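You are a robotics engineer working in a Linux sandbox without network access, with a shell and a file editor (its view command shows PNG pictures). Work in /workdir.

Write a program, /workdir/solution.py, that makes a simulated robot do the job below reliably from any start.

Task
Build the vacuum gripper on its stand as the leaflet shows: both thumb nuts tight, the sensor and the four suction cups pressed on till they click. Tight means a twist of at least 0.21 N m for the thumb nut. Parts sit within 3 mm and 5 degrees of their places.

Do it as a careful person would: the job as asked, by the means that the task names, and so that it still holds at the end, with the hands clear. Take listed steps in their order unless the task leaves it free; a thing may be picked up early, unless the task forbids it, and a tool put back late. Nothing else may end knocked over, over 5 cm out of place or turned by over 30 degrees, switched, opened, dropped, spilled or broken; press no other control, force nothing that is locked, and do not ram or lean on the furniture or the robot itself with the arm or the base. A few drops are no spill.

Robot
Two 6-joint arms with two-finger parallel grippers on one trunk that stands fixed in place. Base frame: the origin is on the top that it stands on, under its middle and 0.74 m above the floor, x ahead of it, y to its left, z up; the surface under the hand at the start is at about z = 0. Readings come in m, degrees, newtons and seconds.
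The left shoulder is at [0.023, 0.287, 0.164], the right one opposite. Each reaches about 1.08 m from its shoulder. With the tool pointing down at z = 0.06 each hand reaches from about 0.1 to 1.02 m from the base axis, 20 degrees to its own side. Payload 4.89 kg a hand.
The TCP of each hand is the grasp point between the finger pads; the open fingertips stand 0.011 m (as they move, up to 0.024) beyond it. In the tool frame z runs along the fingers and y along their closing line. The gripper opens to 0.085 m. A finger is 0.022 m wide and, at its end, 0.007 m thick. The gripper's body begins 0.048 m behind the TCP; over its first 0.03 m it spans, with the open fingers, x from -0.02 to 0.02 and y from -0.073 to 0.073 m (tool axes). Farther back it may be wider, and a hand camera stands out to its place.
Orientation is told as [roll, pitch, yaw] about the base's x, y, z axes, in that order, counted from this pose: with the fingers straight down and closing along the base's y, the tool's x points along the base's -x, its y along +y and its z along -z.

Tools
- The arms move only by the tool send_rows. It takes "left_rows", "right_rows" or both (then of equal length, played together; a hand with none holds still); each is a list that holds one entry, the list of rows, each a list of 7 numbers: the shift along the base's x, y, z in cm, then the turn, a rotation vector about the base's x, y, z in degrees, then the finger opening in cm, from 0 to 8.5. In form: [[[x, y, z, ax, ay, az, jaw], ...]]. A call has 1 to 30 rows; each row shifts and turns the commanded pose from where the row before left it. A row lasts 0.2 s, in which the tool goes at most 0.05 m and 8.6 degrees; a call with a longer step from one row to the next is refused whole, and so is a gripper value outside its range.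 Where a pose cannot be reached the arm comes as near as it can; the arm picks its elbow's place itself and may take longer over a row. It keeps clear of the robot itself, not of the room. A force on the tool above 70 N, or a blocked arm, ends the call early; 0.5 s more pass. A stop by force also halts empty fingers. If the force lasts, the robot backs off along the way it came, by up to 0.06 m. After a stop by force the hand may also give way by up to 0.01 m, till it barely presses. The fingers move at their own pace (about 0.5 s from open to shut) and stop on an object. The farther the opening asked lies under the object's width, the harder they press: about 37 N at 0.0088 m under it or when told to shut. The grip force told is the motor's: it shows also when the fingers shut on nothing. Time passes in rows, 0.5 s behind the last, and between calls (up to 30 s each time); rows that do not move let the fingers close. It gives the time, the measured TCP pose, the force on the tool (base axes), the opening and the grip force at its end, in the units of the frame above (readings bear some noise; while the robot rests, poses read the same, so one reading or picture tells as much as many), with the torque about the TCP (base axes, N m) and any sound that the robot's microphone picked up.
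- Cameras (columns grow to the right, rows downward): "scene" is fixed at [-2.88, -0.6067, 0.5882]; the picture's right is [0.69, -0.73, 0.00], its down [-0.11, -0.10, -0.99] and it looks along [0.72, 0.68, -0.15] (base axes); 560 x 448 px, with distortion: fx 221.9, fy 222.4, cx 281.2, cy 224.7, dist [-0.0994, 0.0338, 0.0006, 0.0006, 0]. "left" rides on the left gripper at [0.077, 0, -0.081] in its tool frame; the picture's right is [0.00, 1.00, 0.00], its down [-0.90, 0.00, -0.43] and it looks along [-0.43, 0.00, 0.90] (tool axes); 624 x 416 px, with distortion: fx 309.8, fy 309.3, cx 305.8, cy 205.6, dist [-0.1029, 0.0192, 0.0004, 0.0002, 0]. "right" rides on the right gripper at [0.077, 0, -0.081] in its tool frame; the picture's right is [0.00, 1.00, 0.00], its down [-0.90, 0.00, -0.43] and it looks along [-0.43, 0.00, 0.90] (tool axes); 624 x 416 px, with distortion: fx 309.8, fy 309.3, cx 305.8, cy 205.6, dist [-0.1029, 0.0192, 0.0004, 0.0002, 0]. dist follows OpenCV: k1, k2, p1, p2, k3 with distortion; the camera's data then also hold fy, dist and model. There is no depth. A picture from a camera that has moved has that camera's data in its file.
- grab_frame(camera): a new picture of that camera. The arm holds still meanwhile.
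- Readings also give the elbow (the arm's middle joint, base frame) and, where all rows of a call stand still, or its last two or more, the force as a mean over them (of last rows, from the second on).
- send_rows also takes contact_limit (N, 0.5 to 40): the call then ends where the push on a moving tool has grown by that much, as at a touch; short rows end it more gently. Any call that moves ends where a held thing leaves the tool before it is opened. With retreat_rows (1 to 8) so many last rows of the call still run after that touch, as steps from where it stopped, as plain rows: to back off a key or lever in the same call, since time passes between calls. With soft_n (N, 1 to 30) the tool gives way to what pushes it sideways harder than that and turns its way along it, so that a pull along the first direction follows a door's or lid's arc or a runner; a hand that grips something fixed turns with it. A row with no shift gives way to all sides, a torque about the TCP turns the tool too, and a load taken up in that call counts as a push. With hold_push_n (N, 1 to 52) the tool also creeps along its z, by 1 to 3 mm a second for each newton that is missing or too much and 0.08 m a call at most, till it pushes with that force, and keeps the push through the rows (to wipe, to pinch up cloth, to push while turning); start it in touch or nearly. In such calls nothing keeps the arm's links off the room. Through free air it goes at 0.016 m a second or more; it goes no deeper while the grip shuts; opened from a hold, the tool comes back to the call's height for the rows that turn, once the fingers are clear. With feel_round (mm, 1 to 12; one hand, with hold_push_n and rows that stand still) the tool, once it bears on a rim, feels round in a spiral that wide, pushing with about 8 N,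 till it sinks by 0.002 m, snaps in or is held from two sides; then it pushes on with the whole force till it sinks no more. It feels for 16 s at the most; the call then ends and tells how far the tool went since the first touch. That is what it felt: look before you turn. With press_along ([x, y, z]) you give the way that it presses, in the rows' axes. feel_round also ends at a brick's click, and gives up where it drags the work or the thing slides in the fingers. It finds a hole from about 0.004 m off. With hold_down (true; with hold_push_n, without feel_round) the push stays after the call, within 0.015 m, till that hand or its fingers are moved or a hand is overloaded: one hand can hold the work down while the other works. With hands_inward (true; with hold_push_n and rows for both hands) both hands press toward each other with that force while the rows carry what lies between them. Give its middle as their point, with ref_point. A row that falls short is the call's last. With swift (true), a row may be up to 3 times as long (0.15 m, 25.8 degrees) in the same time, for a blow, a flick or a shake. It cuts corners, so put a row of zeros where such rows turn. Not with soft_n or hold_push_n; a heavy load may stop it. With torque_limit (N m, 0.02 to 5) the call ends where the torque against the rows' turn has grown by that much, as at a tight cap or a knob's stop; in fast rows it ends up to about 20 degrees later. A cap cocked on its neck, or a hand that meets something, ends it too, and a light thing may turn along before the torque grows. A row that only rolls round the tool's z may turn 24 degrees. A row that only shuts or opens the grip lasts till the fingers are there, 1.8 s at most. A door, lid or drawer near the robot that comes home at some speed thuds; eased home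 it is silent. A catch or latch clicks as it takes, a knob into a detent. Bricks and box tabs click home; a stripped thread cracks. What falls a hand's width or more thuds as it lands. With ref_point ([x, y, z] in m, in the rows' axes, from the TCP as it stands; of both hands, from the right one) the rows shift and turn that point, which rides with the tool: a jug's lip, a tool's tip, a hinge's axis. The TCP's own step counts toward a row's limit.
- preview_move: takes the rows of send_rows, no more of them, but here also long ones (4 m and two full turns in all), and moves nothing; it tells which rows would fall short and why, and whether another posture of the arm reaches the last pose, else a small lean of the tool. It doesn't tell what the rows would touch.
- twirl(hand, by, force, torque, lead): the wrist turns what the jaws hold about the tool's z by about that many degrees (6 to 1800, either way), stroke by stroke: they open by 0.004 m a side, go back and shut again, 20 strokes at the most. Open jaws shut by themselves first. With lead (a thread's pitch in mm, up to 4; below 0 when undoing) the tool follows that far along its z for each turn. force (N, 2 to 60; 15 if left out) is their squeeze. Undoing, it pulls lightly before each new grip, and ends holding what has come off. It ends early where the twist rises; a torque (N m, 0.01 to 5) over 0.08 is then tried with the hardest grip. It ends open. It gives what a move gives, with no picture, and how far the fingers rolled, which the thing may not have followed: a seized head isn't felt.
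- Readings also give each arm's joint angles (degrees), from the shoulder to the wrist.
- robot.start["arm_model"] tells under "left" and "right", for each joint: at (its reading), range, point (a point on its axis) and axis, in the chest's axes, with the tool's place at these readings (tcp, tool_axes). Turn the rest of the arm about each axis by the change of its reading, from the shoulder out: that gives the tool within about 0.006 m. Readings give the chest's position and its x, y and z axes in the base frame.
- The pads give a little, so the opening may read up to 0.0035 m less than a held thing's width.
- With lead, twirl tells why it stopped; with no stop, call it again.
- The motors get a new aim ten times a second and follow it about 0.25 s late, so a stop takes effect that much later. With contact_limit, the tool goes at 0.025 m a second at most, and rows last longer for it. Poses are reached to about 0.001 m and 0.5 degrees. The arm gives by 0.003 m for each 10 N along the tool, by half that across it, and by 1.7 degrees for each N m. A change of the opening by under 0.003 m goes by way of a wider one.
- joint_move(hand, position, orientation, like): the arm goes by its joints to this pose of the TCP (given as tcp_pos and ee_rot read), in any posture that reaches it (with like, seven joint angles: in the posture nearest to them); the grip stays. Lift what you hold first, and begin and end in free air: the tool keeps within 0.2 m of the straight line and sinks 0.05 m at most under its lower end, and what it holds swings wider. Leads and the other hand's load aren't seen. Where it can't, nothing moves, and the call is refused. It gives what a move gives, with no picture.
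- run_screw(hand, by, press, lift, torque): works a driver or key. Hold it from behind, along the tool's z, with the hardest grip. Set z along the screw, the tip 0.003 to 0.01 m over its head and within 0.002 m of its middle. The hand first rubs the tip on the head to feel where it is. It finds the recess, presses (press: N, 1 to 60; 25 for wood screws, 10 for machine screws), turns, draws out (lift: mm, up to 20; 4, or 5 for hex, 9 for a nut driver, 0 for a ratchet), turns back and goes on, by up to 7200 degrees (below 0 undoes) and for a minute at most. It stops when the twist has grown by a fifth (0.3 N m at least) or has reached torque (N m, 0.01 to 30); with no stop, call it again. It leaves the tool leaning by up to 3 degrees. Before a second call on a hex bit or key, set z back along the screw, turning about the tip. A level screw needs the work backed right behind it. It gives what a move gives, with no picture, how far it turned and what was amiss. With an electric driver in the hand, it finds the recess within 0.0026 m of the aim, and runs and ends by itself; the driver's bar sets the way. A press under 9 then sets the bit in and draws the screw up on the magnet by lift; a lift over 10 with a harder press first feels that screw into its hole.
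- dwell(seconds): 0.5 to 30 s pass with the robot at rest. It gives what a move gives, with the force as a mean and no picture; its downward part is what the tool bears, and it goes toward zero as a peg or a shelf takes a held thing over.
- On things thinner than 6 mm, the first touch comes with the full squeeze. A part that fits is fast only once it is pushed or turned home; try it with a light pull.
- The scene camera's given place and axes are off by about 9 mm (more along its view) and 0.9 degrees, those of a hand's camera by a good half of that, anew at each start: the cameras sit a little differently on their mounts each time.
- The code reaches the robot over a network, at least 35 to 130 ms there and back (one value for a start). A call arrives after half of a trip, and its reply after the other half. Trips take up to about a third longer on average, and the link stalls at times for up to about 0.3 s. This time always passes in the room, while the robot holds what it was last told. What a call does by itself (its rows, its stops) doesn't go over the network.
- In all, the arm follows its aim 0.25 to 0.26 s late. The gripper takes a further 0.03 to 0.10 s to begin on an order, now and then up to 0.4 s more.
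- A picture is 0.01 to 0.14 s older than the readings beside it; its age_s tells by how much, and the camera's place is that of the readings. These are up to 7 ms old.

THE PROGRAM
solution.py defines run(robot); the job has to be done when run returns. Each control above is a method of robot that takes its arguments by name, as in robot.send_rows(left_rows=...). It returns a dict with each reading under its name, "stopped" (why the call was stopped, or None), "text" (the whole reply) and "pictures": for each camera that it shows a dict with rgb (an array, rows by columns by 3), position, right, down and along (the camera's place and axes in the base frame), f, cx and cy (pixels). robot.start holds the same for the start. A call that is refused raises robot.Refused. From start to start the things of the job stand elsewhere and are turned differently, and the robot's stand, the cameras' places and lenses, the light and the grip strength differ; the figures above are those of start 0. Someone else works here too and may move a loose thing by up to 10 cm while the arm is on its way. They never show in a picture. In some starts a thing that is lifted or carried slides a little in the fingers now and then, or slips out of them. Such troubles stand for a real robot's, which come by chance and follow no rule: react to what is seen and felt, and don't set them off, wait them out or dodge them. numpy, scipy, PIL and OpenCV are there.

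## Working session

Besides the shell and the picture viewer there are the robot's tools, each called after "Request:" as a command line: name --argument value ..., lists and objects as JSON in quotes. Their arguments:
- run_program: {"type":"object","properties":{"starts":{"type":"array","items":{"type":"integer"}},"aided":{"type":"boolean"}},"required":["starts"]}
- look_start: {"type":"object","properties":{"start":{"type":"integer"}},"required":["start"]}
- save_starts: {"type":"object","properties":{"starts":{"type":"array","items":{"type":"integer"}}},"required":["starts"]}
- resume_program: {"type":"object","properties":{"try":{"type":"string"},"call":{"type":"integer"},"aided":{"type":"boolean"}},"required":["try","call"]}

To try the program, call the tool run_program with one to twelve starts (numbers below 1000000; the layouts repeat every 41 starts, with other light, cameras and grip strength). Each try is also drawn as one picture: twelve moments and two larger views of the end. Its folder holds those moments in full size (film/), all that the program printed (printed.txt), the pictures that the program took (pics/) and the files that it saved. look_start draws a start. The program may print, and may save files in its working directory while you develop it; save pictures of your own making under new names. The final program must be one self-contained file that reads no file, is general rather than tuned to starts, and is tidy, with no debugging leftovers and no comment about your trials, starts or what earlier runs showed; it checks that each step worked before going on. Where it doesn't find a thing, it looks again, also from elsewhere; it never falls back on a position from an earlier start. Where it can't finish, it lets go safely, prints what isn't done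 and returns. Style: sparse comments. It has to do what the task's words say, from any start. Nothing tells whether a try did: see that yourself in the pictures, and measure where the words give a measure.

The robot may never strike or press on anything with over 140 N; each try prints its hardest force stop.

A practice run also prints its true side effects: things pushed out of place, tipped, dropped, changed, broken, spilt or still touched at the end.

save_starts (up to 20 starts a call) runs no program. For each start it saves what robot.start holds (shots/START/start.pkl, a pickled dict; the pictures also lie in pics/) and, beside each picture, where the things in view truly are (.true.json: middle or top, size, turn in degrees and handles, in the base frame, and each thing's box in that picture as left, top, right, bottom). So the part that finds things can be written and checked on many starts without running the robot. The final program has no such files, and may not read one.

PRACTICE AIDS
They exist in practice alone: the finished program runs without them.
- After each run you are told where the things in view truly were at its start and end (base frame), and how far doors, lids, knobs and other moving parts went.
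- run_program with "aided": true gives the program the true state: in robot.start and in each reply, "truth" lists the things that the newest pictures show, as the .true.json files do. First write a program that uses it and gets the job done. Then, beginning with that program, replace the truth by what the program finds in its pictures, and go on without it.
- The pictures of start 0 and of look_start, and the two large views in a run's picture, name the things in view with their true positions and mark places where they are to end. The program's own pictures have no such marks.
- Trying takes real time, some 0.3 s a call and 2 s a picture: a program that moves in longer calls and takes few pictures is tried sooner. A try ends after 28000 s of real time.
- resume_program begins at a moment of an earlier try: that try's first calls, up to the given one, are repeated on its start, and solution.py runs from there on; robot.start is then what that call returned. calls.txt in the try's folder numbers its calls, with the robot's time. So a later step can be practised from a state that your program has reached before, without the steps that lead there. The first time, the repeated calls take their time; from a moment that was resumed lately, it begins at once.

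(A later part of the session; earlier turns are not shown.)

Request:
run_program --starts '[104,105,106,107,109,110,111,113,114,115,135,141]' --aided false

```text
start 104: the program ran to its end; ended at 854 s after 321 calls; force stops 0; side effects: none; picture: runs/060_start104/film.png
truly, at the start (base frame, m): gripper frame middle [0.255, 0.334, 0.017], turned 125.0 degrees; thumb nut middle [0.484, -0.146, 0.01], turned -145.0 degrees; carton sensor middle [0.408, -0.148, 0.019], turned 121.0 degrees; suction cup middle [0.53, -0.237, 0.021], turned -19.0 degrees; leaflet middle [0.561, 0.113, 0.133], turned -99.0 degrees; parts bin middle [0.625, -0.46, 0.038], turned -92.0 degrees; parts bin middle [0.625, -0.6, 0.038], turned -87.0 degrees
truly, at the end (base frame, m): gripper frame middle [0.245, 0.001, 0.063], turned 90.0 degrees; thumb nut middle [0.245, -0.05, 0.071], turned 17.0 degrees; thumb nut middle [0.245, 0.05, 0.071], turned 171.0 degrees; carton sensor middle [0.245, 0.001, 0.081], turned 165.0 degrees; suction cup middle [0.297, -0.104, 0.089], turned -3.0 degrees; suction cup middle [0.193, 0.106, 0.089], turned -8.0 degrees; suction cup middle [0.297, 0.106, 0.089], turned 46.0 degrees; suction cup middle [0.193, -0.104, 0.089], turned 48.0 degrees; sensor rest middle [0.35, -0.26, 0.007], turned -90.0 degrees; leaflet middle [0.561, 0.113, 0.133], turned -99.0 degrees
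The vacuum gripper is built.

start 105: the program ran to its end; ended at 800 s after 314 calls; force stops 0; side effects: none; picture: runs/060_start105/film.png
truly, at the start (base frame, m): gripper frame middle [0.288, 0.286, 0.017], turned -64.0 degrees; thumb nut middle [0.037, -0.165, 0.01], turned -124.0 degrees; carton sensor middle [0.248, -0.103, 0.019], turned -86.0 degrees; suction cup middle [0.49, 0.024, 0.021], turned -98.0 degrees; suction cup middle [0.308, -0.097, 0.021], turned 10.0 degrees; suction cup middle [0.422, -0.288, 0.021], turned -12.0 degrees; suction cup middle [0.415, 0.061, 0.021], turned -129.0 degrees; leaflet middle [0.666, 0.007, 0.133], turned -89.0 degrees; parts bin middle [0.675, -0.41, 0.038], turned -92.0 degrees; sensor rest middle [0.4, -0.21, 0.007], turned -90.0 degrees; parts bin middle [0.675, -0.55, 0.038], turned -87.0 degrees
truly, at the end (base frame, m): gripper frame middle [0.295, 0.05, 0.063], turned -90.0 degrees; thumb nut middle [0.295, 0.0, 0.071], turned -61.0 degrees; thumb nut middle [0.295, 0.1, 0.071], turned -118.0 degrees; carton sensor middle [0.295, 0.05, 0.081], turned -33.0 degrees; suction cup middle [0.243, 0.155, 0.089], turned -98.0 degrees; suction cup middle [0.243, -0.055, 0.089], turned 19.0 degrees; suction cup middle [0.347, 0.155, 0.089], turned 62.0 degrees; suction cup middle [0.347, -0.055, 0.089], turned -144.0 degrees; sensor rest middle [0.4, -0.21, 0.007], turned -90.0 degrees; leaflet middle [0.666, 0.007, 0.133], turned -89.0 degrees
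The vacuum gripper is built.

start 106: the program ran to its end; ended at 1032 s after 353 calls; force stops 0; side effects: none; picture: runs/060_start106/film.png
truly, at the start (base frame, m): gripper frame middle [0.333, 0.227, 0.017], turned 172.0 degrees; carton sensor middle [0.467, -0.332, 0.019], turned -138.0 degrees; suction cup middle [0.391, 0.052, 0.021], turned -107.0 degrees; suction cup middle [0.479, 0.004, 0.021], turned -14.0 degrees; parts bin middle [0.675, -0.36, 0.038], turned -92.0 degrees; sensor rest middle [0.4, -0.16, 0.007], turned -90.0 degrees; parts bin middle [0.675, -0.5, 0.038], turned -87.0 degrees; leaflet middle [0.647, 0.02, 0.133], turned -96.0 degrees
truly, at the end (base frame, m): gripper frame middle [0.295, 0.1, 0.063], turned 90.0 degrees; thumb nut middle [0.295, 0.15, 0.071], turned -97.0 degrees; thumb nut middle [0.295, 0.05, 0.071], turned 74.0 degrees; carton sensor middle [0.295, 0.1, 0.081], turned -79.0 degrees; suction cup middle [0.242, -0.005, 0.089], turned 172.0 degrees; suction cup middle [0.243, 0.205, 0.089], turned 2.0 degrees; suction cup middle [0.346, -0.005, 0.089], turned -13.0 degrees; suction cup middle [0.347, 0.205, 0.089], turned 0.0 degrees; leaflet middle [0.647, 0.02, 0.133], turned -96.0 degrees; sensor rest middle [0.4, -0.16, 0.007], turned -90.0 degrees
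Trying again: the nut did not come tight on the frame.
The vacuum gripper is built.

start 107: the program ran to its end; ended at 757 s after 288 calls; force stops 0; side effects: none; picture: runs/060_start107/film.png
truly, at the start (base frame, m): gripper frame middle [0.324, 0.251, 0.017], turned 166.0 degrees; thumb nut middle [0.287, -0.152, 0.01], turned -7.0 degrees; carton sensor middle [0.432, -0.047, 0.019], turned 33.0 degrees; suction cup middle [0.384, -0.316, 0.021], turned 70.0 degrees; suction cup middle [0.524, -0.27, 0.021], turned -59.0 degrees; suction cup middle [0.407, 0.033, 0.021], turned 92.0 degrees; suction cup middle [0.049, -0.095, 0.021], turned 75.0 degrees; leaflet middle [0.603, 0.117, 0.133], turned -94.0 degrees; sensor rest middle [0.4, -0.21, 0.007], turned -90.0 degrees; parts bin middle [0.675, -0.41, 0.038], turned -92.0 degrees
truly, at the end (base frame, m): gripper frame middle [0.294, 0.051, 0.063], turned 90.0 degrees; thumb nut middle [0.295, 0.0, 0.071], turned 25.0 degrees; thumb nut middle [0.295, 0.1, 0.071], turned -26.0 degrees; carton sensor middle [0.294, 0.051, 0.081], turned 63.0 degrees; suction cup middle [0.243, -0.054, 0.089], turned 116.0 degrees; suction cup middle [0.347, -0.054, 0.089], turned -44.0 degrees; suction cup middle [0.346, 0.156, 0.089], turned 92.0 degrees; suction cup middle [0.242, 0.156, 0.089], turned 75.0 degrees; leaflet middle [0.603, 0.117, 0.133], turned -94.0 degrees; sensor rest middle [0.4, -0.21, 0.007], turned -90.0 degrees
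The vacuum gripper is built.

start 109: the program ran to its end; ended at 771 s after 297 calls; force stops 0; side effects: none; picture: runs/060_start109/film.png
truly, at the start (base frame, m): gripper frame middle [0.285, 0.245, 0.017], turned 149.0 degrees; thumb nut middle [0.045, -0.238, 0.01], turned -112.0 degrees; thumb nut middle [0.549, -0.312, 0.01], turned 144.0 degrees; suction cup middle [0.413, -0.158, 0.021], turned -178.0 degrees; suction cup middle [0.247, -0.31, 0.021], turned -23.0 degrees; suction cup middle [0.323, -0.168, 0.021], turned 175.0 degrees; leaflet middle [0.608, 0.078, 0.133], turned -89.0 degrees; parts bin middle [0.675, -0.46, 0.038], turned -92.0 degrees; parts bin middle [0.675, -0.6, 0.038], turned -87.0 degrees; sensor rest middle [0.4, -0.26, 0.007], turned -90.0 degrees
truly, at the end (base frame, m): gripper frame middle [0.295, -0.001, 0.063], turned 90.0 degrees; thumb nut middle [0.295, 0.05, 0.071], turned 177.0 degrees; thumb nut middle [0.295, -0.05, 0.071], turned -152.0 degrees; carton sensor middle [0.295, -0.001, 0.081], turned 149.0 degrees; suction cup middle [0.346, 0.104, 0.089], turned -149.0 degrees; suction cup middle [0.347, -0.106, 0.089], turned -134.0 degrees; suction cup middle [0.243, -0.106, 0.089], turned -37.0 degrees; suction cup middle [0.242, 0.104, 0.089], turned -154.0 degrees; leaflet middle [0.608, 0.078, 0.133], turned -89.0 degrees; sensor rest middle [0.4, -0.26, 0.007], turned -90.0 degrees
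The vacuum gripper is built.

start 110: the program ran to its end; ended at 803 s after 280 calls; force stops 0; side effects: none; picture: runs/060_start110/film.png
truly, at the start (base frame, m): gripper frame middle [0.291, 0.425, 0.017], turned -102.0 degrees; carton sensor middle [0.402, -0.357, 0.019], turned -22.0 degrees; suction cup middle [0.383, -0.025, 0.021], turned -10.0 degrees; suction cup middle [0.452, -0.257, 0.021], turned 47.0 degrees; suction cup middle [0.532, -0.125, 0.021], turned 74.0 degrees; leaflet middle [0.649, 0.136, 0.133], turned -93.0 degrees; sensor rest middle [0.4, -0.11, 0.007], turned -90.0 degrees; parts bin middle [0.675, -0.31, 0.038], turned -92.0 degrees
truly, at the end (base frame, m): gripper frame middle [0.295, 0.151, 0.063], turned -90.0 degrees; thumb nut middle [0.295, 0.2, 0.071], turned 114.0 degrees; thumb nut middle [0.295, 0.1, 0.071], turned 139.0 degrees; carton sensor middle [0.295, 0.151, 0.081], turned 52.0 degrees; suction cup middle [0.243, 0.046, 0.089], turned -25.0 degrees; suction cup middle [0.347, 0.046, 0.089], turned 62.0 degrees; suction cup middle [0.243, 0.256, 0.089], turned -140.0 degrees; suction cup middle [0.347, 0.256, 0.089], turned 90.0 degrees; leaflet middle [0.649, 0.136, 0.133], turned -93.0 degrees; sensor rest middle [0.4, -0.11, 0.007], turned -90.0 degrees
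The vacuum gripper is built.

start 111: the program ran to its end; ended at 809 s after 314 calls; force stops 0; side effects: none; picture: runs/060_start111/film.png
truly, at the start (base frame, m): gripper frame middle [0.198, 0.118, 0.017], turned 52.0 degrees; thumb nut middle [0.373, -0.552, 0.01], turned -96.0 degrees; thumb nut middle [0.404, -0.2, 0.01], turned -42.0 degrees; suction cup middle [0.378, 0.063, 0.021], turned 73.0 degrees; suction cup middle [0.492, -0.226, 0.021], turned -144.0 degrees; suction cup middle [0.399, -0.476, 0.021], turned 146.0 degrees; leaflet middle [0.654, -0.015, 0.133], turned -89.0 degrees
truly, at the end (base frame, m): gripper frame middle [0.294, -0.1, 0.063], turned 90.0 degrees; thumb nut middle [0.295, -0.05, 0.071], turned 27.0 degrees; thumb nut middle [0.295, -0.15, 0.071], turned 12.0 degrees; carton sensor middle [0.294, -0.1, 0.081], turned -152.0 degrees; suction cup middle [0.243, 0.005, 0.089], turned 49.0 degrees; suction cup middle [0.347, 0.005, 0.089], turned -114.0 degrees; suction cup middle [0.242, -0.205, 0.089], turned 138.0 degrees; suction cup middle [0.346, -0.205, 0.089], turned -170.0 degrees; sensor rest middle [0.4, -0.36, 0.007], turned -90.0 degrees; leaflet middle [0.654, -0.015, 0.133], turned -89.0 degrees
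The vacuum gripper is built.

start 113: the program ran to its end; ended at 806 s after 292 calls; force stops 0; side effects: none; picture: runs/060_start113/film.png
truly, at the start (base frame, m): gripper frame middle [0.288, 0.412, 0.017], turned -126.0 degrees; thumb nut middle [0.483, -0.095, 0.01], turned 63.0 degrees; suction cup middle [0.442, 0.072, 0.021], turned -123.0 degrees; leaflet middle [0.633, 0.202, 0.133], turned -97.0 degrees; sensor rest middle [0.4, -0.11, 0.007], turned -90.0 degrees; parts bin middle [0.675, -0.31, 0.038], turned -92.0 degrees
truly, at the end (base frame, m): gripper frame middle [0.294, 0.151, 0.063], turned -90.0 degrees; thumb nut middle [0.295, 0.1, 0.071], turned 58.0 degrees; thumb nut middle [0.295, 0.2, 0.071], turned 102.0 degrees; carton sensor middle [0.294, 0.151, 0.081], turned 80.0 degrees; suction cup middle [0.242, 0.046, 0.089], turned 34.0 degrees; suction cup middle [0.243, 0.256, 0.089], turned -175.0 degrees; suction cup middle [0.346, 0.045, 0.089], turned -6.0 degrees; suction cup middle [0.347, 0.255, 0.089], turned -93.0 degrees; leaflet middle [0.633, 0.202, 0.133], turned -97.0 degrees; sensor rest middle [0.4, -0.11, 0.007], turned -90.0 degrees
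The vacuum gripper is built.

start 114: the program ran to its end; ended at 928 s after 370 calls; force stops 0; side effects: none; picture: runs/060_start114/film.png
truly, at the start (base frame, m): gripper frame middle [0.368, 0.48, 0.017], turned -148.0 degrees; suction cup middle [0.487, 0.111, 0.021], turned 94.0 degrees; suction cup middle [0.368, -0.281, 0.021], turned 26.0 degrees; suction cup middle [0.429, 0.197, 0.021], turned -177.0 degrees; sensor rest middle [0.4, -0.16, 0.007], turned -90.0 degrees; leaflet middle [0.644, 0.095, 0.133], turned -90.0 degrees; parts bin middle [0.675, -0.36, 0.038], turned -92.0 degrees
truly, at the end (base frame, m): gripper frame middle [0.294, 0.1, 0.063], turned 90.0 degrees; thumb nut middle [0.295, 0.15, 0.071], turned -136.0 degrees; thumb nut middle [0.295, 0.05, 0.071], turned -94.0 degrees; carton sensor middle [0.294, 0.1, 0.081], turned -6.0 degrees; suction cup middle [0.242, -0.005, 0.089], turned -54.0 degrees; suction cup middle [0.347, 0.205, 0.089], turned 93.0 degrees; suction cup middle [0.243, 0.205, 0.089], turned 100.0 degrees; suction cup middle [0.346, -0.005, 0.089], turned 152.0 degrees; leaflet middle [0.644, 0.095, 0.133], turned -90.0 degrees; sensor rest middle [0.4, -0.16, 0.007], turned -90.0 degrees
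Trying again: the frame does not lie as it did.
Trying again: the nut did not come tight on the frame.
The vacuum gripper is built.

start 115: the program ran to its end; ended at 851 s after 308 calls; force stops 0; side effects: none; picture: runs/060_start115/film.png
truly, at the start (base frame, m): gripper frame middle [0.085, 0.212, 0.017], turned 167.0 degrees; leaflet middle [0.513, -0.044, 0.133], turned -84.0 degrees; parts bin middle [0.625, -0.46, 0.038], turned -92.0 degrees; parts bin middle [0.625, -0.6, 0.038], turned -87.0 degrees; sensor rest middle [0.35, -0.26, 0.007], turned -90.0 degrees
truly, at the end (base frame, m): gripper frame middle [0.245, 0.001, 0.063], turned -90.0 degrees; thumb nut middle [0.245, 0.05, 0.071], turned 12.0 degrees; thumb nut middle [0.245, -0.05, 0.071], turned 112.0 degrees; carton sensor middle [0.245, 0.001, 0.081], turned -47.0 degrees; suction cup middle [0.297, 0.106, 0.089], turned -58.0 degrees; suction cup middle [0.296, -0.104, 0.089], turned 90.0 degrees; suction cup middle [0.192, -0.104, 0.089], turned -36.0 degrees; suction cup middle [0.193, 0.106, 0.089], turned 115.0 degrees; leaflet middle [0.513, -0.044, 0.133], turned -84.0 degrees; sensor rest middle [0.35, -0.26, 0.007], turned -90.0 degrees
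The vacuum gripper is built.

start 135: the program ran to its end; ended at 884 s after 331 calls; force stops 0; side effects: none; picture: runs/060_start135/film.png
truly, at the start (base frame, m): gripper frame middle [0.123, 0.212, 0.017], turned -179.0 degrees; suction cup middle [0.401, -0.227, 0.021], turned -106.0 degrees; leaflet middle [0.415, 0.116, 0.133], turned -90.0 degrees; parts bin middle [0.525, -0.46, 0.038], turned -92.0 degrees; parts bin middle [0.525, -0.6, 0.038], turned -87.0 degrees
truly, at the end (base frame, m): gripper frame middle [0.144, 0.001, 0.063], turned -90.0 degrees; thumb nut middle [0.145, 0.05, 0.071], turned -80.0 degrees; thumb nut middle [0.145, -0.05, 0.071], turned 179.0 degrees; carton sensor middle [0.144, 0.001, 0.081], turned -16.0 degrees; suction cup middle [0.196, 0.106, 0.089], turned -30.0 degrees; suction cup middle [0.197, -0.104, 0.089], turned -106.0 degrees; suction cup middle [0.092, 0.105, 0.089], turned -37.0 degrees; suction cup middle [0.093, -0.105, 0.089], turned -48.0 degrees; leaflet middle [0.415, 0.116, 0.133], turned -90.0 degrees; sensor rest middle [0.25, -0.26, 0.007], turned -90.0 degrees
Trying again: the cup does not lie as it did.
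The vacuum gripper is built.

start 141: the program ran to its end; ended at 911 s after 364 calls; force stops 0; side effects: none; picture: runs/060_start141/film.png
truly, at the start (base frame, m): gripper frame middle [0.403, 0.427, 0.017], turned 163.0 degrees; leaflet middle [0.558, 0.079, 0.133], turned -87.0 degrees; parts bin middle [0.675, -0.36, 0.038], turned -92.0 degrees; parts bin middle [0.675, -0.5, 0.038], turned -87.0 degrees
truly, at the end (base frame, m): gripper frame middle [0.294, 0.099, 0.063], turned 90.0 degrees; thumb nut middle [0.295, 0.05, 0.071], turned -115.0 degrees; thumb nut middle [0.295, 0.15, 0.071], turned -2.0 degrees; carton sensor middle [0.294, 0.099, 0.081], turned -133.0 degrees; suction cup middle [0.242, 0.204, 0.089], turned 8.0 degrees; suction cup middle [0.347, -0.005, 0.089], turned -23.0 degrees; suction cup middle [0.243, -0.006, 0.089], turned 54.0 degrees; suction cup middle [0.346, 0.205, 0.089], turned -138.0 degrees; leaflet middle [0.558, 0.079, 0.133], turned -87.0 degrees; sensor rest middle [0.4, -0.16, 0.007], turned -90.0 degrees
Trying again: the nut does not lie as it did.
Trying again: the sensor does not lie as it did.
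The vacuum gripper is built.
```

```bash
cd /workdir && grep -l "did not come tight" runs/0[3-6]*/printed.txt; ls runs/060_start106; for s in 106 114; do echo == $s; grep -n -i -B3 -A8 twirl runs/060_start$s/calls.txt | cut -c1-230 | head -120; done
```

```text
runs/033_start15/printed.txt
runs/038_start26/printed.txt
runs/038_start30/printed.txt
runs/040_start67/printed.txt
runs/046_start60/printed.txt
runs/047_start54/printed.txt
runs/047_start56/printed.txt
runs/047_start57/printed.txt
runs/048_start57/printed.txt
runs/060_start106/printed.txt
runs/060_start114/printed.txt
calls.txt
film
film.png
pics
printed.txt
solution.py
== 106
124-124 217.6 s send_rows
125-125 219.2 s send_rows
126-126 226.1 s send_rows
127:127 286.7 s twirl
128-128 288.0 s send_rows
129-129 293.9 s send_rows
130:130 356.3 s twirl
131-131 357.6 s send_rows
132-132 363.6 s send_rows
133:133 375.5 s twirl
134-134 376.8 s send_rows
135-135 378.1 s send_rows
136-136 379.1 s send_rows
137-137 380.0 s send_rows
138-138 384.4 s send_rows
139-139 385.4 s send_rows
140-140 387.5 s send_rows
141-141 394.2 s send_rows
--
159-159 430.4 s send_rows
160-160 432.3 s send_rows
161-161 446.7 s send_rows
162:162 513.7 s twirl
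163-163 514.9 s send_rows
164-164 516.5 s send_rows
165:165 587.0 s twirl
166-166 588.2 s send_rows
167-167 589.0 s send_rows
168:168 598.0 s twirl
169-169 598.7 s send_rows
170-170 599.6 s send_rows
171-171 602.4 s send_rows
172-172 603.3 s send_rows
173-173 604.3 s send_rows
174-174 605.0 s send_rows
175-175 610.2 s send_rows
176-176 610.2 s grab_frame
--
201-201 645.3 s send_rows
202-202 647.3 s send_rows
203-203 652.3 s send_rows
204:204 712.1 s twirl
205-205 713.4 s send_rows
206-206 716.5 s send_rows
207:207 776.2 s twirl
208-208 777.5 s send_rows
209-209 780.6 s send_rows
210:210 804.9 s twirl
211-211 806.1 s send_rows
212-212 807.9 s send_rows
213-213 808.8 s send_rows
214-214 810.3 s send_rows
215-215 815.0 s send_rows
216-216 816.0 s send_rows
217-217 818.1 s send_rows
218-218 820.3 s send_rows
== 114
145-145 252.2 s send_rows
146-146 253.8 s send_rows
147-147 258.5 s send_rows
148:148 326.9 s twirl
149-149 328.1 s send_rows
150-150 331.5 s send_rows
151:151 392.1 s twirl
152-152 392.9 s send_rows
153-153 396.4 s send_rows
154:154 408.7 s twirl
155-155 409.5 s send_rows
156-156 410.6 s send_rows
157-157 411.6 s send_rows
158-158 412.5 s send_rows
159-159 416.2 s send_rows
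160-160 417.1 s send_rows
161-161 419.3 s send_rows
162-162 423.4 s send_rows
--
178-178 446.6 s send_rows
179-179 449.2 s send_rows
180-180 456.1 s send_rows
181:181 498.9 s twirl
182-182 499.6 s send_rows
183-183 500.5 s send_rows
184-184 503.5 s send_rows
185-185 504.4 s send_rows
186-186 505.2 s send_rows
187-187 505.9 s send_rows
188-188 510.7 s send_rows
189-189 510.7 s grab_frame
--
214-214 546.5 s send_rows
215-215 548.4 s send_rows
216-216 553.1 s send_rows
217:217 613.9 s twirl
218-218 615.1 s send_rows
219-219 618.3 s send_rows
220:220 677.4 s twirl
221-221 678.6 s send_rows
222-222 681.8 s send_rows
223:223 706.6 s twirl
224-224 707.9 s send_rows
225-225 709.4 s send_rows
226-226 710.3 s send_rows
227-227 711.3 s send_rows
228-228 712.4 s send_rows
229-229 713.3 s send_rows
230-230 715.5 s send_rows
231-231 716.9 s send_rows
```

```bash
cd /workdir && cat dev/mk.sh dev/lg.sh dev/probe_replay.py; sh dev/mk.sh; ls runs/060_start106/pics | tr '\n' ' '; echo; ls runs/060_start114/pics | tr '\n' ' '
```

```text
cd /workdir; cat src/*.py dev/dbg.py "$@" > solution.py; python3 -m py_compile solution.py && wc -l solution.py
sed -E 's/stopped in row ([0-9]+).*as far along as the tool got/ROW\1/; s/stopped in row 3 \([a-z]+ hand\): //; s/it sank and bears again.*measured one/SANK/; s/; the commanded pose is now the measured one//; s/  +/ /g; s/\[ /[/g' "$@" | grep -v '! None SANK\|calibrated\|measure.*True' | cut -c1-${W:-200}
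def run(robot):
    print("\n".join(l for l in robot.start["text"].split("\n") if not l.startswith(("right", "chest"))))
    raise SystemError("replay probe only")
1929 solution.py
000_left.json 000_left.png 000_right.json 000_right.png 000_scene.json 000_scene.png 007_left.json 007_left.png 011_left.json 011_left.png 014_left.json 014_left.png 019_right.json 019_right.png 023_right.json 023_right.png 026_right.json 026_right.png 030_right.json 030_right.png 034_right.json 034_right.png 037_right.json 037_right.png 042_right.json 042_right.png 046_right.json 046_right.png 049_right.json 049_right.png 057_left.json 057_left.png 061_left.json 061_left.png 064_left.json 064_left.png 068_left.json 068_left.png 071_left.json 071_left.png 075_left.json 075_left.png 078_left.json 078_left.png 081_left.json 081_left.png 086_left.json 086_left.png 089_left.json 089_left.png 096_left.json 096_left.png 100_left.json 100_left.png 104_left.json 104_left.png 110_left.json 110_left.png 126_right.json 126_right.png 129_right.json 129_right.png 133_right.json 133_right.png 139_right.json 139_right.png 171_left.json 171_left.png 174_left.json 174_left.png 178_left.json 178_left.png 184_left.json 184_left.png 206_left.json 206_left.png 213_left.json 213_left.png 216_left.json 216_left.png 220_left.json 220_left.png 225_left.json 225_left.png 254_left.json 254_left.png 257_left.json 257_left.png 260_right.json 260_right.png 263_right.json 263_right.png 267_right.json 267_right.png 272_right.json 272_right.png 285_right.json 285_right.png 288_right.json 288_right.png 292_right.json 292_right.png 297_right.json 297_right.png 304_right.json 304_right.png 307_right.json 307_right.png 311_right.json 311_right.png 317_right.json 317_right.png 331_left.json 331_left.png 334_left.json 334_left.png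 338_left.json 338_left.png 344_left.json 344_left.png 358_right.json 358_right.png 361_right.json 361_right.png 365_right.json 365_right.png 371_right.json 371_right.png 385_right.json 385_right.png 
000_left.json 000_left.png 000_right.json 000_right.png 000_scene.json 000_scene.png 007_left.json 007_left.png 011_left.json 011_left.png 014_left.json 014_left.png 019_right.json 019_right.png 023_right.json 023_right.png 026_right.json 026_right.png 030_right.json 030_right.png 034_right.json 034_right.png 037_right.json 037_right.png 042_right.json 042_right.png 046_right.json 046_right.png 049_right.json 049_right.png 057_left.json 057_left.png 061_left.json 061_left.png 064_left.json 064_left.png 068_left.json 068_left.png 071_left.json 071_left.png 075_left.json 075_left.png 079_right.json 079_right.png 083_right.json 083_right.png 087_right.json 087_right.png 091_right.json 091_right.png 100_left.json 100_left.png 103_left.json 103_left.png 113_left.json 113_left.png 117_left.json 117_left.png 120_left.json 120_left.png 123_left.json 123_left.png 126_left.json 126_left.png 129_left.json 129_left.png 133_left.json 133_left.png 139_left.json 139_left.png 153_left.json 153_left.png 156_left.json 156_left.png 160_left.json 160_left.png 166_left.json 166_left.png 192_left.json 192_left.png 195_left.json 195_left.png 199_left.json 199_left.png 205_left.json 205_left.png 219_left.json 219_left.png 225_left.json 225_left.png 229_left.json 229_left.png 233_left.json 233_left.png 238_left.json 238_left.png 267_left.json 267_left.png 270_left.json 270_left.png 274_right.json 274_right.png 277_right.json 277_right.png 281_right.json 281_right.png 286_right.json 286_right.png 301_left.json 301_left.png 304_left.json 304_left.png 308_left.json 308_left.png 314_left.json 314_left.png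 326_left.json 326_left.png 329_left.json 329_left.png 333_left.json 333_left.png 338_left.json 338_left.png 351_left.json 351_left.png 354_left.json 354_left.png 358_left.json 358_left.png 363_left.json 363_left.png 376_right.json 376_right.png 379_right.json 379_right.png 383_right.json 383_right.png 389_right.json 389_right.png 402_right.json 402_right.png 
```

Request:
run_program --starts '[106,114]' --aided false

```text
start 106: the program ran to its end; ended at 859 s after 309 calls; force stops 0; side effects: none; picture: runs/061_start106/film.png
truly, at the start (base frame, m): gripper frame middle [0.333, 0.227, 0.017], turned 172.0 degrees; carton sensor middle [0.467, -0.332, 0.019], turned -138.0 degrees; suction cup middle [0.391, 0.052, 0.021], turned -107.0 degrees; suction cup middle [0.479, 0.004, 0.021], turned -14.0 degrees; parts bin middle [0.675, -0.36, 0.038], turned -92.0 degrees; sensor rest middle [0.4, -0.16, 0.007], turned -90.0 degrees; parts bin middle [0.675, -0.5, 0.038], turned -87.0 degrees; leaflet middle [0.647, 0.02, 0.133], turned -96.0 degrees
truly, at the end (base frame, m): gripper frame middle [0.295, 0.1, 0.063], turned 90.0 degrees; thumb nut middle [0.295, 0.15, 0.071], turned 75.0 degrees; thumb nut middle [0.295, 0.05, 0.071], turned 76.0 degrees; carton sensor middle [0.295, 0.1, 0.081], turned -79.0 degrees; suction cup middle [0.348, 0.205, 0.089], turned -137.0 degrees; suction cup middle [0.244, 0.206, 0.089], turned 45.0 degrees; suction cup middle [0.346, -0.005, 0.089], turned -14.0 degrees; suction cup middle [0.242, -0.004, 0.089], turned -61.0 degrees; sensor rest middle [0.4, -0.16, 0.007], turned -90.0 degrees; leaflet middle [0.647, 0.02, 0.133], turned -96.0 degrees
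Trying again: the cup does not lie as it did.
The vacuum gripper is built.

start 114: the program ran to its end; ended at 803 s after 313 calls; force stops 0; side effects: none; picture: runs/061_start114/film.png
truly, at the start (base frame, m): gripper frame middle [0.368, 0.48, 0.017], turned -148.0 degrees; suction cup middle [0.487, 0.111, 0.021], turned 94.0 degrees; suction cup middle [0.368, -0.281, 0.021], turned 26.0 degrees; suction cup middle [0.429, 0.197, 0.021], turned -177.0 degrees; sensor rest middle [0.4, -0.16, 0.007], turned -90.0 degrees; leaflet middle [0.644, 0.095, 0.133], turned -90.0 degrees; parts bin middle [0.675, -0.36, 0.038], turned -92.0 degrees
truly, at the end (base frame, m): gripper frame middle [0.296, 0.1, 0.063], turned 90.0 degrees; thumb nut middle [0.295, 0.15, 0.071], turned -37.0 degrees; thumb nut middle [0.295, 0.05, 0.071], turned 0.0 degrees; carton sensor middle [0.296, 0.1, 0.081], turned -5.0 degrees; suction cup middle [0.244, 0.205, 0.089], turned -42.0 degrees; suction cup middle [0.244, -0.005, 0.089], turned 31.0 degrees; suction cup middle [0.348, 0.205, 0.089], turned 85.0 degrees; suction cup middle [0.348, -0.005, 0.089], turned 152.0 degrees; leaflet middle [0.644, 0.095, 0.133], turned -90.0 degrees; sensor rest middle [0.4, -0.16, 0.007], turned -90.0 degrees
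Trying again: the cup does not lie as it did.
The vacuum gripper is built.
```

```bash
cd /workdir && cp dev/probe_replay.py solution.py && python3 - <<'E'
import cv2,numpy as np
r=[np.hstack([cv2.imread(f'runs/060_start106/pics/{n}_left.png') for n in (178,184,206)]),np.hstack([cv2.imread(f'runs/060_start114/pics/{n}_left.png') for n in (199,205,219)])]
cv2.imwrite('pics/m.png',np.vstack(r))
E
```

```text
(no output)
```

View /workdir/pics/m.png

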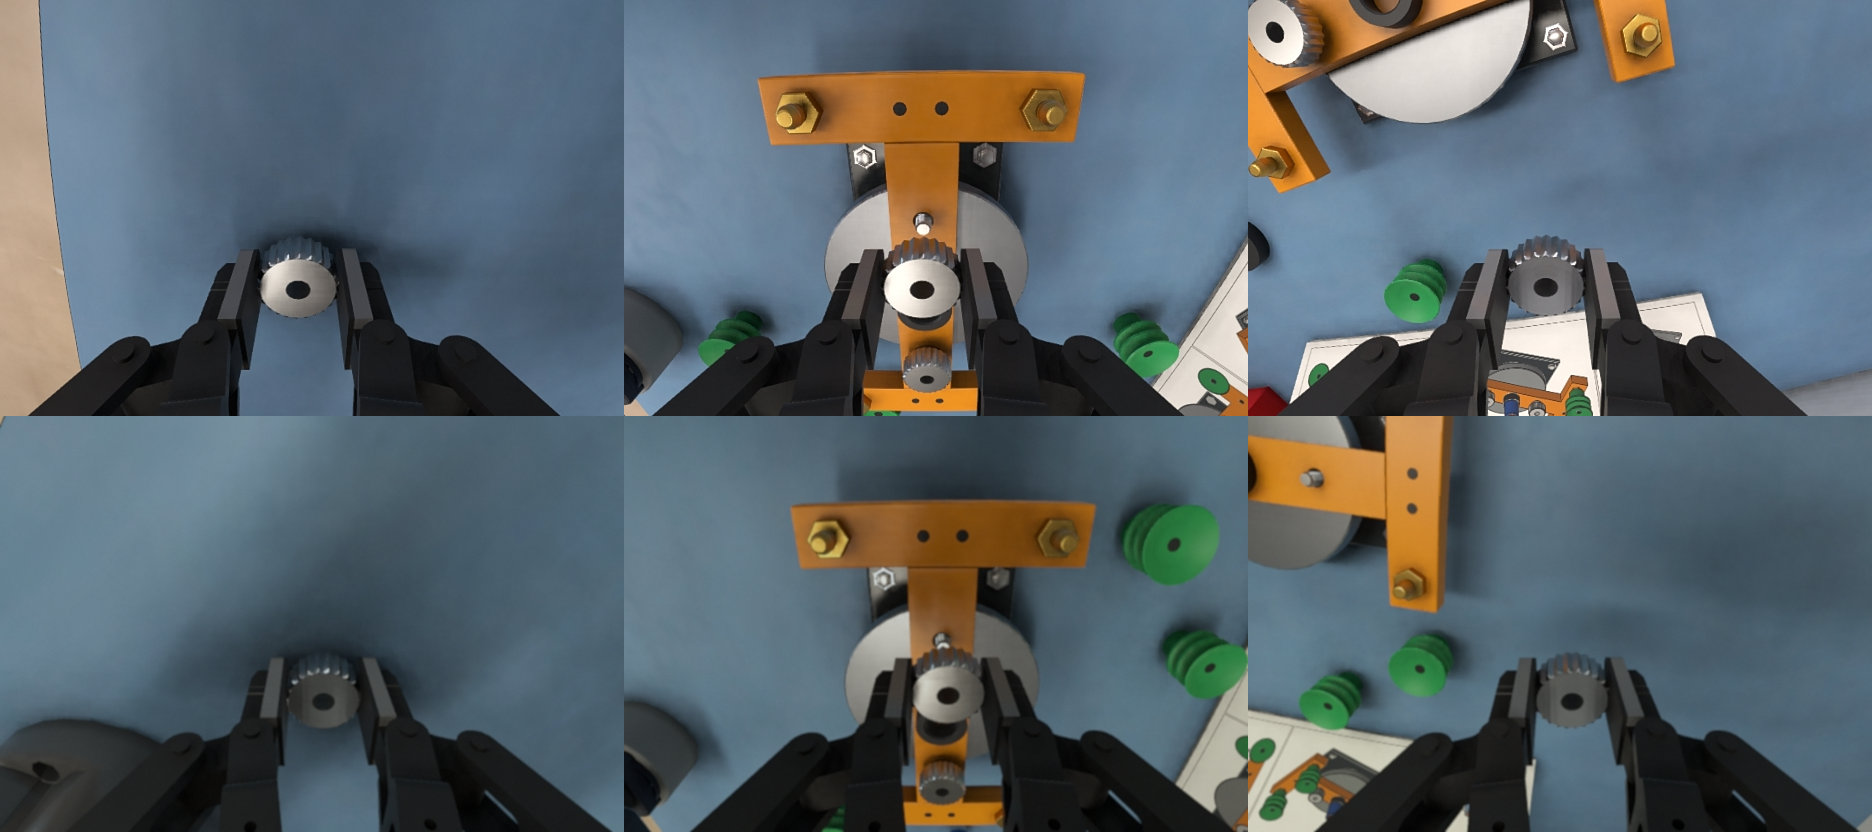

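Request:
resume_program --try "060_start106" --call 161

```text
start 106: the program crashed; ended at 447 s after 0 calls; force stops 0; side effects: vg nut1 is still touched; picture: runs/062_start106/film.png
truly, at the start (base frame, m): gripper frame middle [0.333, 0.227, 0.017], turned 172.0 degrees; carton sensor middle [0.467, -0.332, 0.019], turned -138.0 degrees; suction cup middle [0.391, 0.052, 0.021], turned -107.0 degrees; suction cup middle [0.479, 0.004, 0.021], turned -14.0 degrees; parts bin middle [0.675, -0.36, 0.038], turned -92.0 degrees; sensor rest middle [0.4, -0.16, 0.007], turned -90.0 degrees; parts bin middle [0.675, -0.5, 0.038], turned -87.0 degrees; leaflet middle [0.647, 0.02, 0.133], turned -96.0 degrees
truly, at the end (base frame, m): gripper frame middle [0.295, 0.1, 0.063], turned 90.0 degrees; carton sensor middle [0.467, -0.332, 0.019], turned -138.0 degrees; suction cup middle [0.288, -0.181, 0.021], turned -159.0 degrees; suction cup middle [0.128, 0.011, 0.021], turned -26.0 degrees; suction cup middle [0.479, 0.004, 0.021], turned -14.0 degrees; sensor rest middle [0.4, -0.16, 0.007], turned -90.0 degrees; leaflet middle [0.647, 0.02, 0.133], turned -96.0 degrees
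time_s: 446.7
left_tcp_pos: [0.2953, 0.1505, 0.0956]
left_ee_rot: [-1.0, 0.2, -95.0]
left_wrist_force: [-1.8, 0.8, 0.4]
left_mean force: [0.13, 0.02, 7.26]
left_moment: [0.0, -0.05, -0.02]
left_gripper_width: 0.0295
left_finger_force: 27.0
left_joint angles: [26.7, -9.7, 0.0, 138.1, 127.4, 89.8, -68.3]
left_elbow: [-0.0043, 0.4459, 0.5834]
left joints allow a turn about the tool's z of: [100.0, -240.0]
the left tool went since the first touch: [0.0002, 0.0003, -0.0039]
stopped in row 3 (left hand): it sank and bears again, or is held from two sides; the commanded pose is now the measured one
Traceback (most recent call last):
  File "solution.py", line 3, in run
    raise SystemError("replay probe only")
SystemError: replay probe only
```

Request:
resume_program --try "060_start114" --call 180

```text
start 114: the program crashed; ended at 456 s after 0 calls; force stops 0; side effects: vg nut1 is still touched; picture: runs/063_start114/film.png
truly, at the start (base frame, m): gripper frame middle [0.368, 0.48, 0.017], turned -148.0 degrees; suction cup middle [0.487, 0.111, 0.021], turned 94.0 degrees; suction cup middle [0.368, -0.281, 0.021], turned 26.0 degrees; suction cup middle [0.429, 0.197, 0.021], turned -177.0 degrees; sensor rest middle [0.4, -0.16, 0.007], turned -90.0 degrees; leaflet middle [0.644, 0.095, 0.133], turned -90.0 degrees; parts bin middle [0.675, -0.36, 0.038], turned -92.0 degrees
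truly, at the end (base frame, m): gripper frame middle [0.294, 0.1, 0.063], turned 90.0 degrees; suction cup middle [0.487, 0.111, 0.021], turned 94.0 degrees; leaflet middle [0.644, 0.095, 0.133], turned -90.0 degrees
time_s: 456.1
left_tcp_pos: [0.295, 0.148, 0.0956]
left_ee_rot: [-0.1, 0.8, -90.4]
left_wrist_force: [0.0, -1.0, 0.1]
left_mean force: [-0.38, -1.94, 7.06]
left_moment: [-0.02, 0.01, 0.01]
left_gripper_width: 0.0288
left_finger_force: 40.6
left_joint angles: [27.8, -9.4, 0.0, 138.1, 128.2, 90.7, -62.6]
left_elbow: [-0.0082, 0.4458, 0.5849]
left joints allow a turn about the tool's z of: [110.0, -230.0]
the left tool went since the first touch: [0.0002, -0.0039, -0.0012]
stopped in row 3 (left hand): it sank and bears again, or is held from two sides; the commanded pose is now the measured one
Traceback (most recent call last):
  File "solution.py", line 3, in run
    raise SystemError("replay probe only")
SystemError: replay probe only
```

```bash
cd /workdir && cp bak/sol_final3.py solution.py; for s in 106 114; do grep -A14 "grip nut" runs/061_start$s/log.txt | W=220 sed -E 's/; the commanded pose is now the measured one//' | cut -c1-220; done; cat dev/dbg.py | head -70; grep -n "STUD_TOP\b" src/a_geom.py; grep -n -A22 "^def grasp_of" src/a_geom.py
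```

```text
[98] grip nut 0.0 0.78
[106]   over [-0.1 -0.6  6.8 -0.2  0.3 -0.3] [-1.2, 0.2, 0.5] stopped in row 6 (right hand): the force on the tool changed by as much as was asked; the commanded pose now lies on the row's line, as far along as the tool 
[107]   ! None stopped in row 3 (right hand): it sank and bears again, or is held from two sides
[107]   over [-0.4 -0.3  5.7  0.8 -0.1 -1.2] [0.1, 0.2, 0.7] stopped in row 3 (right hand): it sank and bears again, or is held from two sides ['']
[108] twirl  1090.0 0.0439 150.2
[110]   over [ 0.8  1.2  2.9 -0.4 -0.8  1.1] [0.1, 0.7, -0.1] None ['']
[111] twirl  1090.0 0.0451 149.1
[113]   over [ 0.2  1.7 -0.8 -0.9  0.1  1.4] [0.0, -0.1, -0.2] None ['']
[114] twirl the twist at the wrist rose to the torque asked for 17.0 0.0452 -15.1
[118]   over [ 0.1  2.  -0.9 -0.8  0.   1.2] [-0.8, 0.7, 0.1] None ['']
[119] last turn None [-0.01, 0.03, 0.29]
[121] STEP thumb nut 2 349.5 [('c', 13, 1), ('c', 39, 5), ('c', 48, 0), ('c', 25, -7), ('s', 47, -33), ('n', 3, -19)]
[122]   NO WAY left [ 0.0278 -0.1868  0.029 ] -55.0
[126] measure nut [ 0.0278 -0.1868  0.    ] [ 0.0287 -0.1874  0.    ] 1.0 True
[129] measure nut [ 0.0287 -0.1874  0.    ] [ 0.0289 -0.1877  0.    ] 0.97 True
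--
[138] grip nut 0.0 0.82
[141]   over [-0.1 -0.3  7.9  0.   0.3 -0.3] [-3.4, 1.3, 1.4] stopped in row 5 (left hand): the force on the tool changed by as much as was asked; the commanded pose now lies on the row's line, as far along as the tool g
[142]   ! None stopped in row 3 (left hand): it sank and bears again, or is held from two sides
[142]   over [-0.4 -1.7  6.2  0.7 -0.1 -0.9] [0.7, -5.8, -4.2] stopped in row 3 (left hand): it sank and bears again, or is held from two sides ['']
[143] twirl  990.0 0.0443 -154.3
[145]   over [-0.5  1.4  5.8 -0.  -0.1  0.2] [-0.5, 0.0, 0.1] None ['']
[146] twirl  990.0 0.0442 -155.5
[148]   over [ 0.3  1.3  1.9 -1.2 -0.3  1.1] [0.4, 0.1, -0.5] None ['']
[149] twirl the twist at the wrist rose to the torque asked for 357.0 0.0444 55.2
[153]   over [ 0.   1.6  1.3 -0.6 -0.2 -0.1] [-2.9, 0.9, 0.4] None ['']
[154] last turn None [-0.02, -0.01, 0.26]
[156] STEP the sensor 607.1 [('c', 13, 1), ('c', 39, 5), ('c', 48, 0), ('c', 25, -7), ('s', 47, -33)]
[162] frame [-0.0005 -0.0002  0.      0.      0.     -0.0068] 0.782797181372549
[165] measure sensor [ 0.4677 -0.331   0.    ] [ 0.4677 -0.3316  0.    ] 0.96 True
[168] measure sensor [ 0.4677 -0.3316  0.    ] [ 0.4677 -0.3314  0.    ] 0.92 True
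[122] grip nut 0.0 0.77
[127]   over [ 0.2  0.1  7.9 -0.1 -0.2 -0.1] [-0.5, -1.1, 0.7] stopped in row 6 (right hand): the force on the tool changed by as much as was asked; the commanded pose now lies on the row's line, as far along as the tool
[128]   ! None stopped in row 3 (right hand): it sank and bears again, or is held from two sides
[128]   over [ 0.3  0.6  7.6 -0.2 -0.   0.6] [-0.3, -0.2, 0.2] stopped in row 3 (right hand): it sank and bears again, or is held from two sides ['']
[129] twirl  1090.0 0.0445 148.1
[131]   over [-0.7 -0.5  3.9  0.5  0.3 -0.7] [0.1, 0.2, 0.0] None ['']
[132] twirl the twist at the wrist rose to the torque asked for 1090.0 0.0454 91.0
[136]   over [ 0.1 -0.5  1.2  1.4  0.2 -1.3] [4.1, -0.4, -0.1] None ['']
[137]   ! None stopped in row 9 (right hand): the torque grew by the amount asked
[137] last turn stopped in row 9 (right hand): the torque grew by the amount asked [0.03, -0.1, -0.04]
[139] STEP thumb nut 2 377.7 [('c', 43, 20), ('c', 37, -28), ('c', 49, 11), ('n', 7, -26), ('s', 32, -13), ('c', 18, 6)]
[144] measure nut [ 0.0736 -0.2579  0.    ] [ 0.0755 -0.2567  0.    ] 0.82 True
[147] measure nut [ 0.0755 -0.2567  0.    ] [ 0.0755 -0.2566  0.    ] 0.86 True
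[150] picked nut left 0.0287 0.029 0
[156] grip nut 0.0 0.58
[161]   over [ 0.4  0.1  7.9  0.1 -0.2 -0.1] [0.4, 0.0, 0.7] stopped in row 6 (left hand): the force on the tool changed by as much as was asked; the commanded pose now lies on the row's line, as far along as the tool go
[162]   ! None stopped in row 3 (left hand): it sank and bears again, or is held from two sides
[162]   over [ 0.5  0.3  7.6 -0.3  0.3  0.3] [-0.3, 0.0, 1.0] stopped in row 3 (left hand): it sank and bears again, or is held from two sides ['']
[163] twirl  990.0 0.0447 -152.4
[165]   over [-0.2 -2.1  3.3  1.1 -0.3 -0.7] [-0.1, -0.5, -0.1] None ['']
[166] twirl  1170.0 0.0445 -153.1
[168]   over [-0.5 -1.3  1.7  0.3 -1.3 -0.4] [0.2, -0.3, 0.2] None ['']
[169] twirl the twist at the wrist rose to the torque asked for 11.0 0.0444 -83.6
[173]   over [-0.5 -1.3  1.8  0.2 -0.8 -0.5] [-1.3, 0.2, 2.9] None ['']
[174]   ! None stopped in row 13 (left hand): the torque grew by the amount asked
[174] last turn stopped in row 13 (left hand): the torque grew by the amount asked [-0.07, -0.1, -0.05]
[176] STEP the sensor 586.7 [('c', 43, 20), ('c', 37, -28), ('c', 49, 11), ('s', 32, -13), ('c', 18, 6)]
[182] frame [0.0007 0.0003 0.     0.     0.     0.0005] 0.841796875
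[186] measure sensor [ 0.3183 -0.126   0.    ] [ 0.3157 -0.1249  0.    ] 0.9 True


import pickle
np.set_printoptions(precision=4, suppress=True, linewidth=200)
_log = open('log.txt', 'w')
_n = [0, 0]; _last = [None]
def LOG(*a): print(f'[{_n[0]}]', *a, file=_log, flush=True)
def OFFSET(kind): return np.zeros(3)
_call, _look = Cell.call, Cell.look
def call(self, control, **k):
    _n[0] += 1
    try:
        return _call(self, control, **k)
    finally:
        if self.state.get('heard') or (self.state['stopped'] and 'contact_limit' not in k and control != 'twirl'):
            LOG('  !', self.state.get('heard'), self.state['stopped'])
def look(self, hand, *a, **k):
    grab = self.robot.grab_frame
    got = {}
    class R:
        Refused = self.robot.Refused
        def grab_frame(_, **kk):
            got.update(grab(**kk)); return got
    real, self.robot = self.robot, R()
    try: v = _look(self, hand, *a, **k)
    finally: self.robot = real
    _n[0] += 1; _last[0] = got.get('truth')
    pic = {k: x for k, x in got['pictures'][hand].items() if k != 'rgb'}
    pickle.dump(dict(pic=pic, hand=hand, mount=self.mounts[hand].copy(), truth=got.get('truth'),
                     state={k: x for k, x in self.state.items() if k not in ('pictures', 'truth')},
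                     load=self.loads[hand] and (self.loads[hand].kind, self.loads[hand].pose.p, self.loads[hand].pose.R)),
                open(f'v{_n[0]:03d}.pkl', 'wb'))
    return v
Cell.call, Cell.look = call, look
_expect = Cell.expect
def expect(self, hand, goal, stopped):
    try: _expect(self, hand, goal, stopped)
    except Trouble:
        LOG('  miss', (self.tool(hand).step_to(goal) * [1e3, 1e3, 1e3, 57, 57, 57]).round(1), goal.p, self.state[hand + '_joint angles'], self.state[self.other(hand) + '_joint angles'], self.state[hand + '_wrist_force'],
            [l for l in self.state['text'].split('\n') if not l.startswith(('left_', 'right_', 'chest', 'time'))]); raise
Cell.expect = expect

import io, base64
def _dump(job, left):
    d = {k: v for k, v in job.__dict__.items() if k not in ('robot', 'state', 'arms', 'random', 'first_sight')}
    d['bare'] = np.packbits(job.bare)
    def enc(o):
        if isinstance(o, Pose): return ('Pose', o.p, o.R)
        if isinstance(o, Thing): return ('Thing', id(o), {k: enc(v) for k, v in o.__dict__.items()})
        if isinstance(o, dict): return {k: enc(v) for k, v in o.items()}
        if isinstance(o, list): return [enc(v) for v in o]
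        if isinstance(o, tuple): return ('tuple', [enc(v) for v in o])
        return o
    pickle.dump((enc(d), left), open(f'cp{_n[0]:03d}.pkl', 'wb'))
_left = [0]
def CHECKPOINT(job, steps):
    _left[0] = len(steps)
    LOG('STEP', steps[0][0], job.state['time_s'], [(t.kind[0], *(100 * t.pose.p[:2]).round().astype(int).tolist()) for t in job.things if t.loose])
    _dump(job, len(steps))
_recover = Job.recover
def recover(self):
    _dump(self, _left[0]); _recover(self)
Job.recover = recover
def RESUME(job, steps): return steps
_run = run
def run(robot):
    try: _run(robot)
    except Exception as e:
        import traceback; LOG('CRASH', traceback.format_exc()); print('CRASH', repr(e))
_examine = Job.examine
39:STUD_RADIUS, STUD_TOP, STUD_X = 0.004, 0.070, 0.05
203:                + [block(pose, x, 0, 0, 0, STUD_RADIUS, DISC_TOP, STUD_TOP) for x in (-STUD_X, STUD_X)])
275:def grasp_of(kind, pose, yaw=0.0, lean=0.0, offset=0.0):
276-    """The tool's pose on a part. The fingertips clear the ground; with no offset also after a quarter turn."""
277-    shape, points = SHAPES[kind], points_of(kind, pose)
278-    level = pose.R if kind == "frame" or pose.upright else turn(np.arctan2(*pose.R[1::-1, 2]))
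279-    hold = min(shape.hold, shape.height / 2) if offset else shape.hold
280-    tool = Pose(pose(hold * UP) + offset * level @ turn(yaw)[:, 0], level @ tool_rotation(yaw, lean)).backed(shape.back)
281-    across = (points - tool.p) @ tool.R[:, 1]
282-    tool = tool.shifted(tool.R[:, 1] * (across.min() + across.max()) / 2)
283-    for up in [level[:, 2]] + ([] if offset else [ways_up(pose, tool)[max(way_up(pose) - 1, 0)]]):
284-        lack = (points @ up).min() + 0.0035 - (tool([[-0.011, 0, 0.024], [0.011, 0, 0.024]]) @ up).min()
285-        tool = tool.shifted(max(lack, 0) * up)
286-    return tool
287-
288-
289-MAST = np.array([[0, 0, 0.018, 0.054], [0, 0, 0.06, 0.04]]
290-                + [[x, y, 0.098, 0.015] for x in np.linspace(-0.1, 0.062, 10) for y in (-0.014, 0.014)]
291-                + [[-0.11 * (z - 0.1), 0, z, 0.022] for z in np.arange(0.13, 0.8, 0.03)])
292-
293-
294-class Arm:
295-    """Kinematics of one arm in its elbow-up posture; the left arm mirrors the right one."""
296-    UPPER, FORE, OFFSET, WRIST, HAND = 0.425, 0.392, 0.134, 0.1, 0.242
297-    RADII = np.array([0.075, 0.062, 0.062, 0.062, 0.062] + [0.048] * 5 + [0.06] * 4
```

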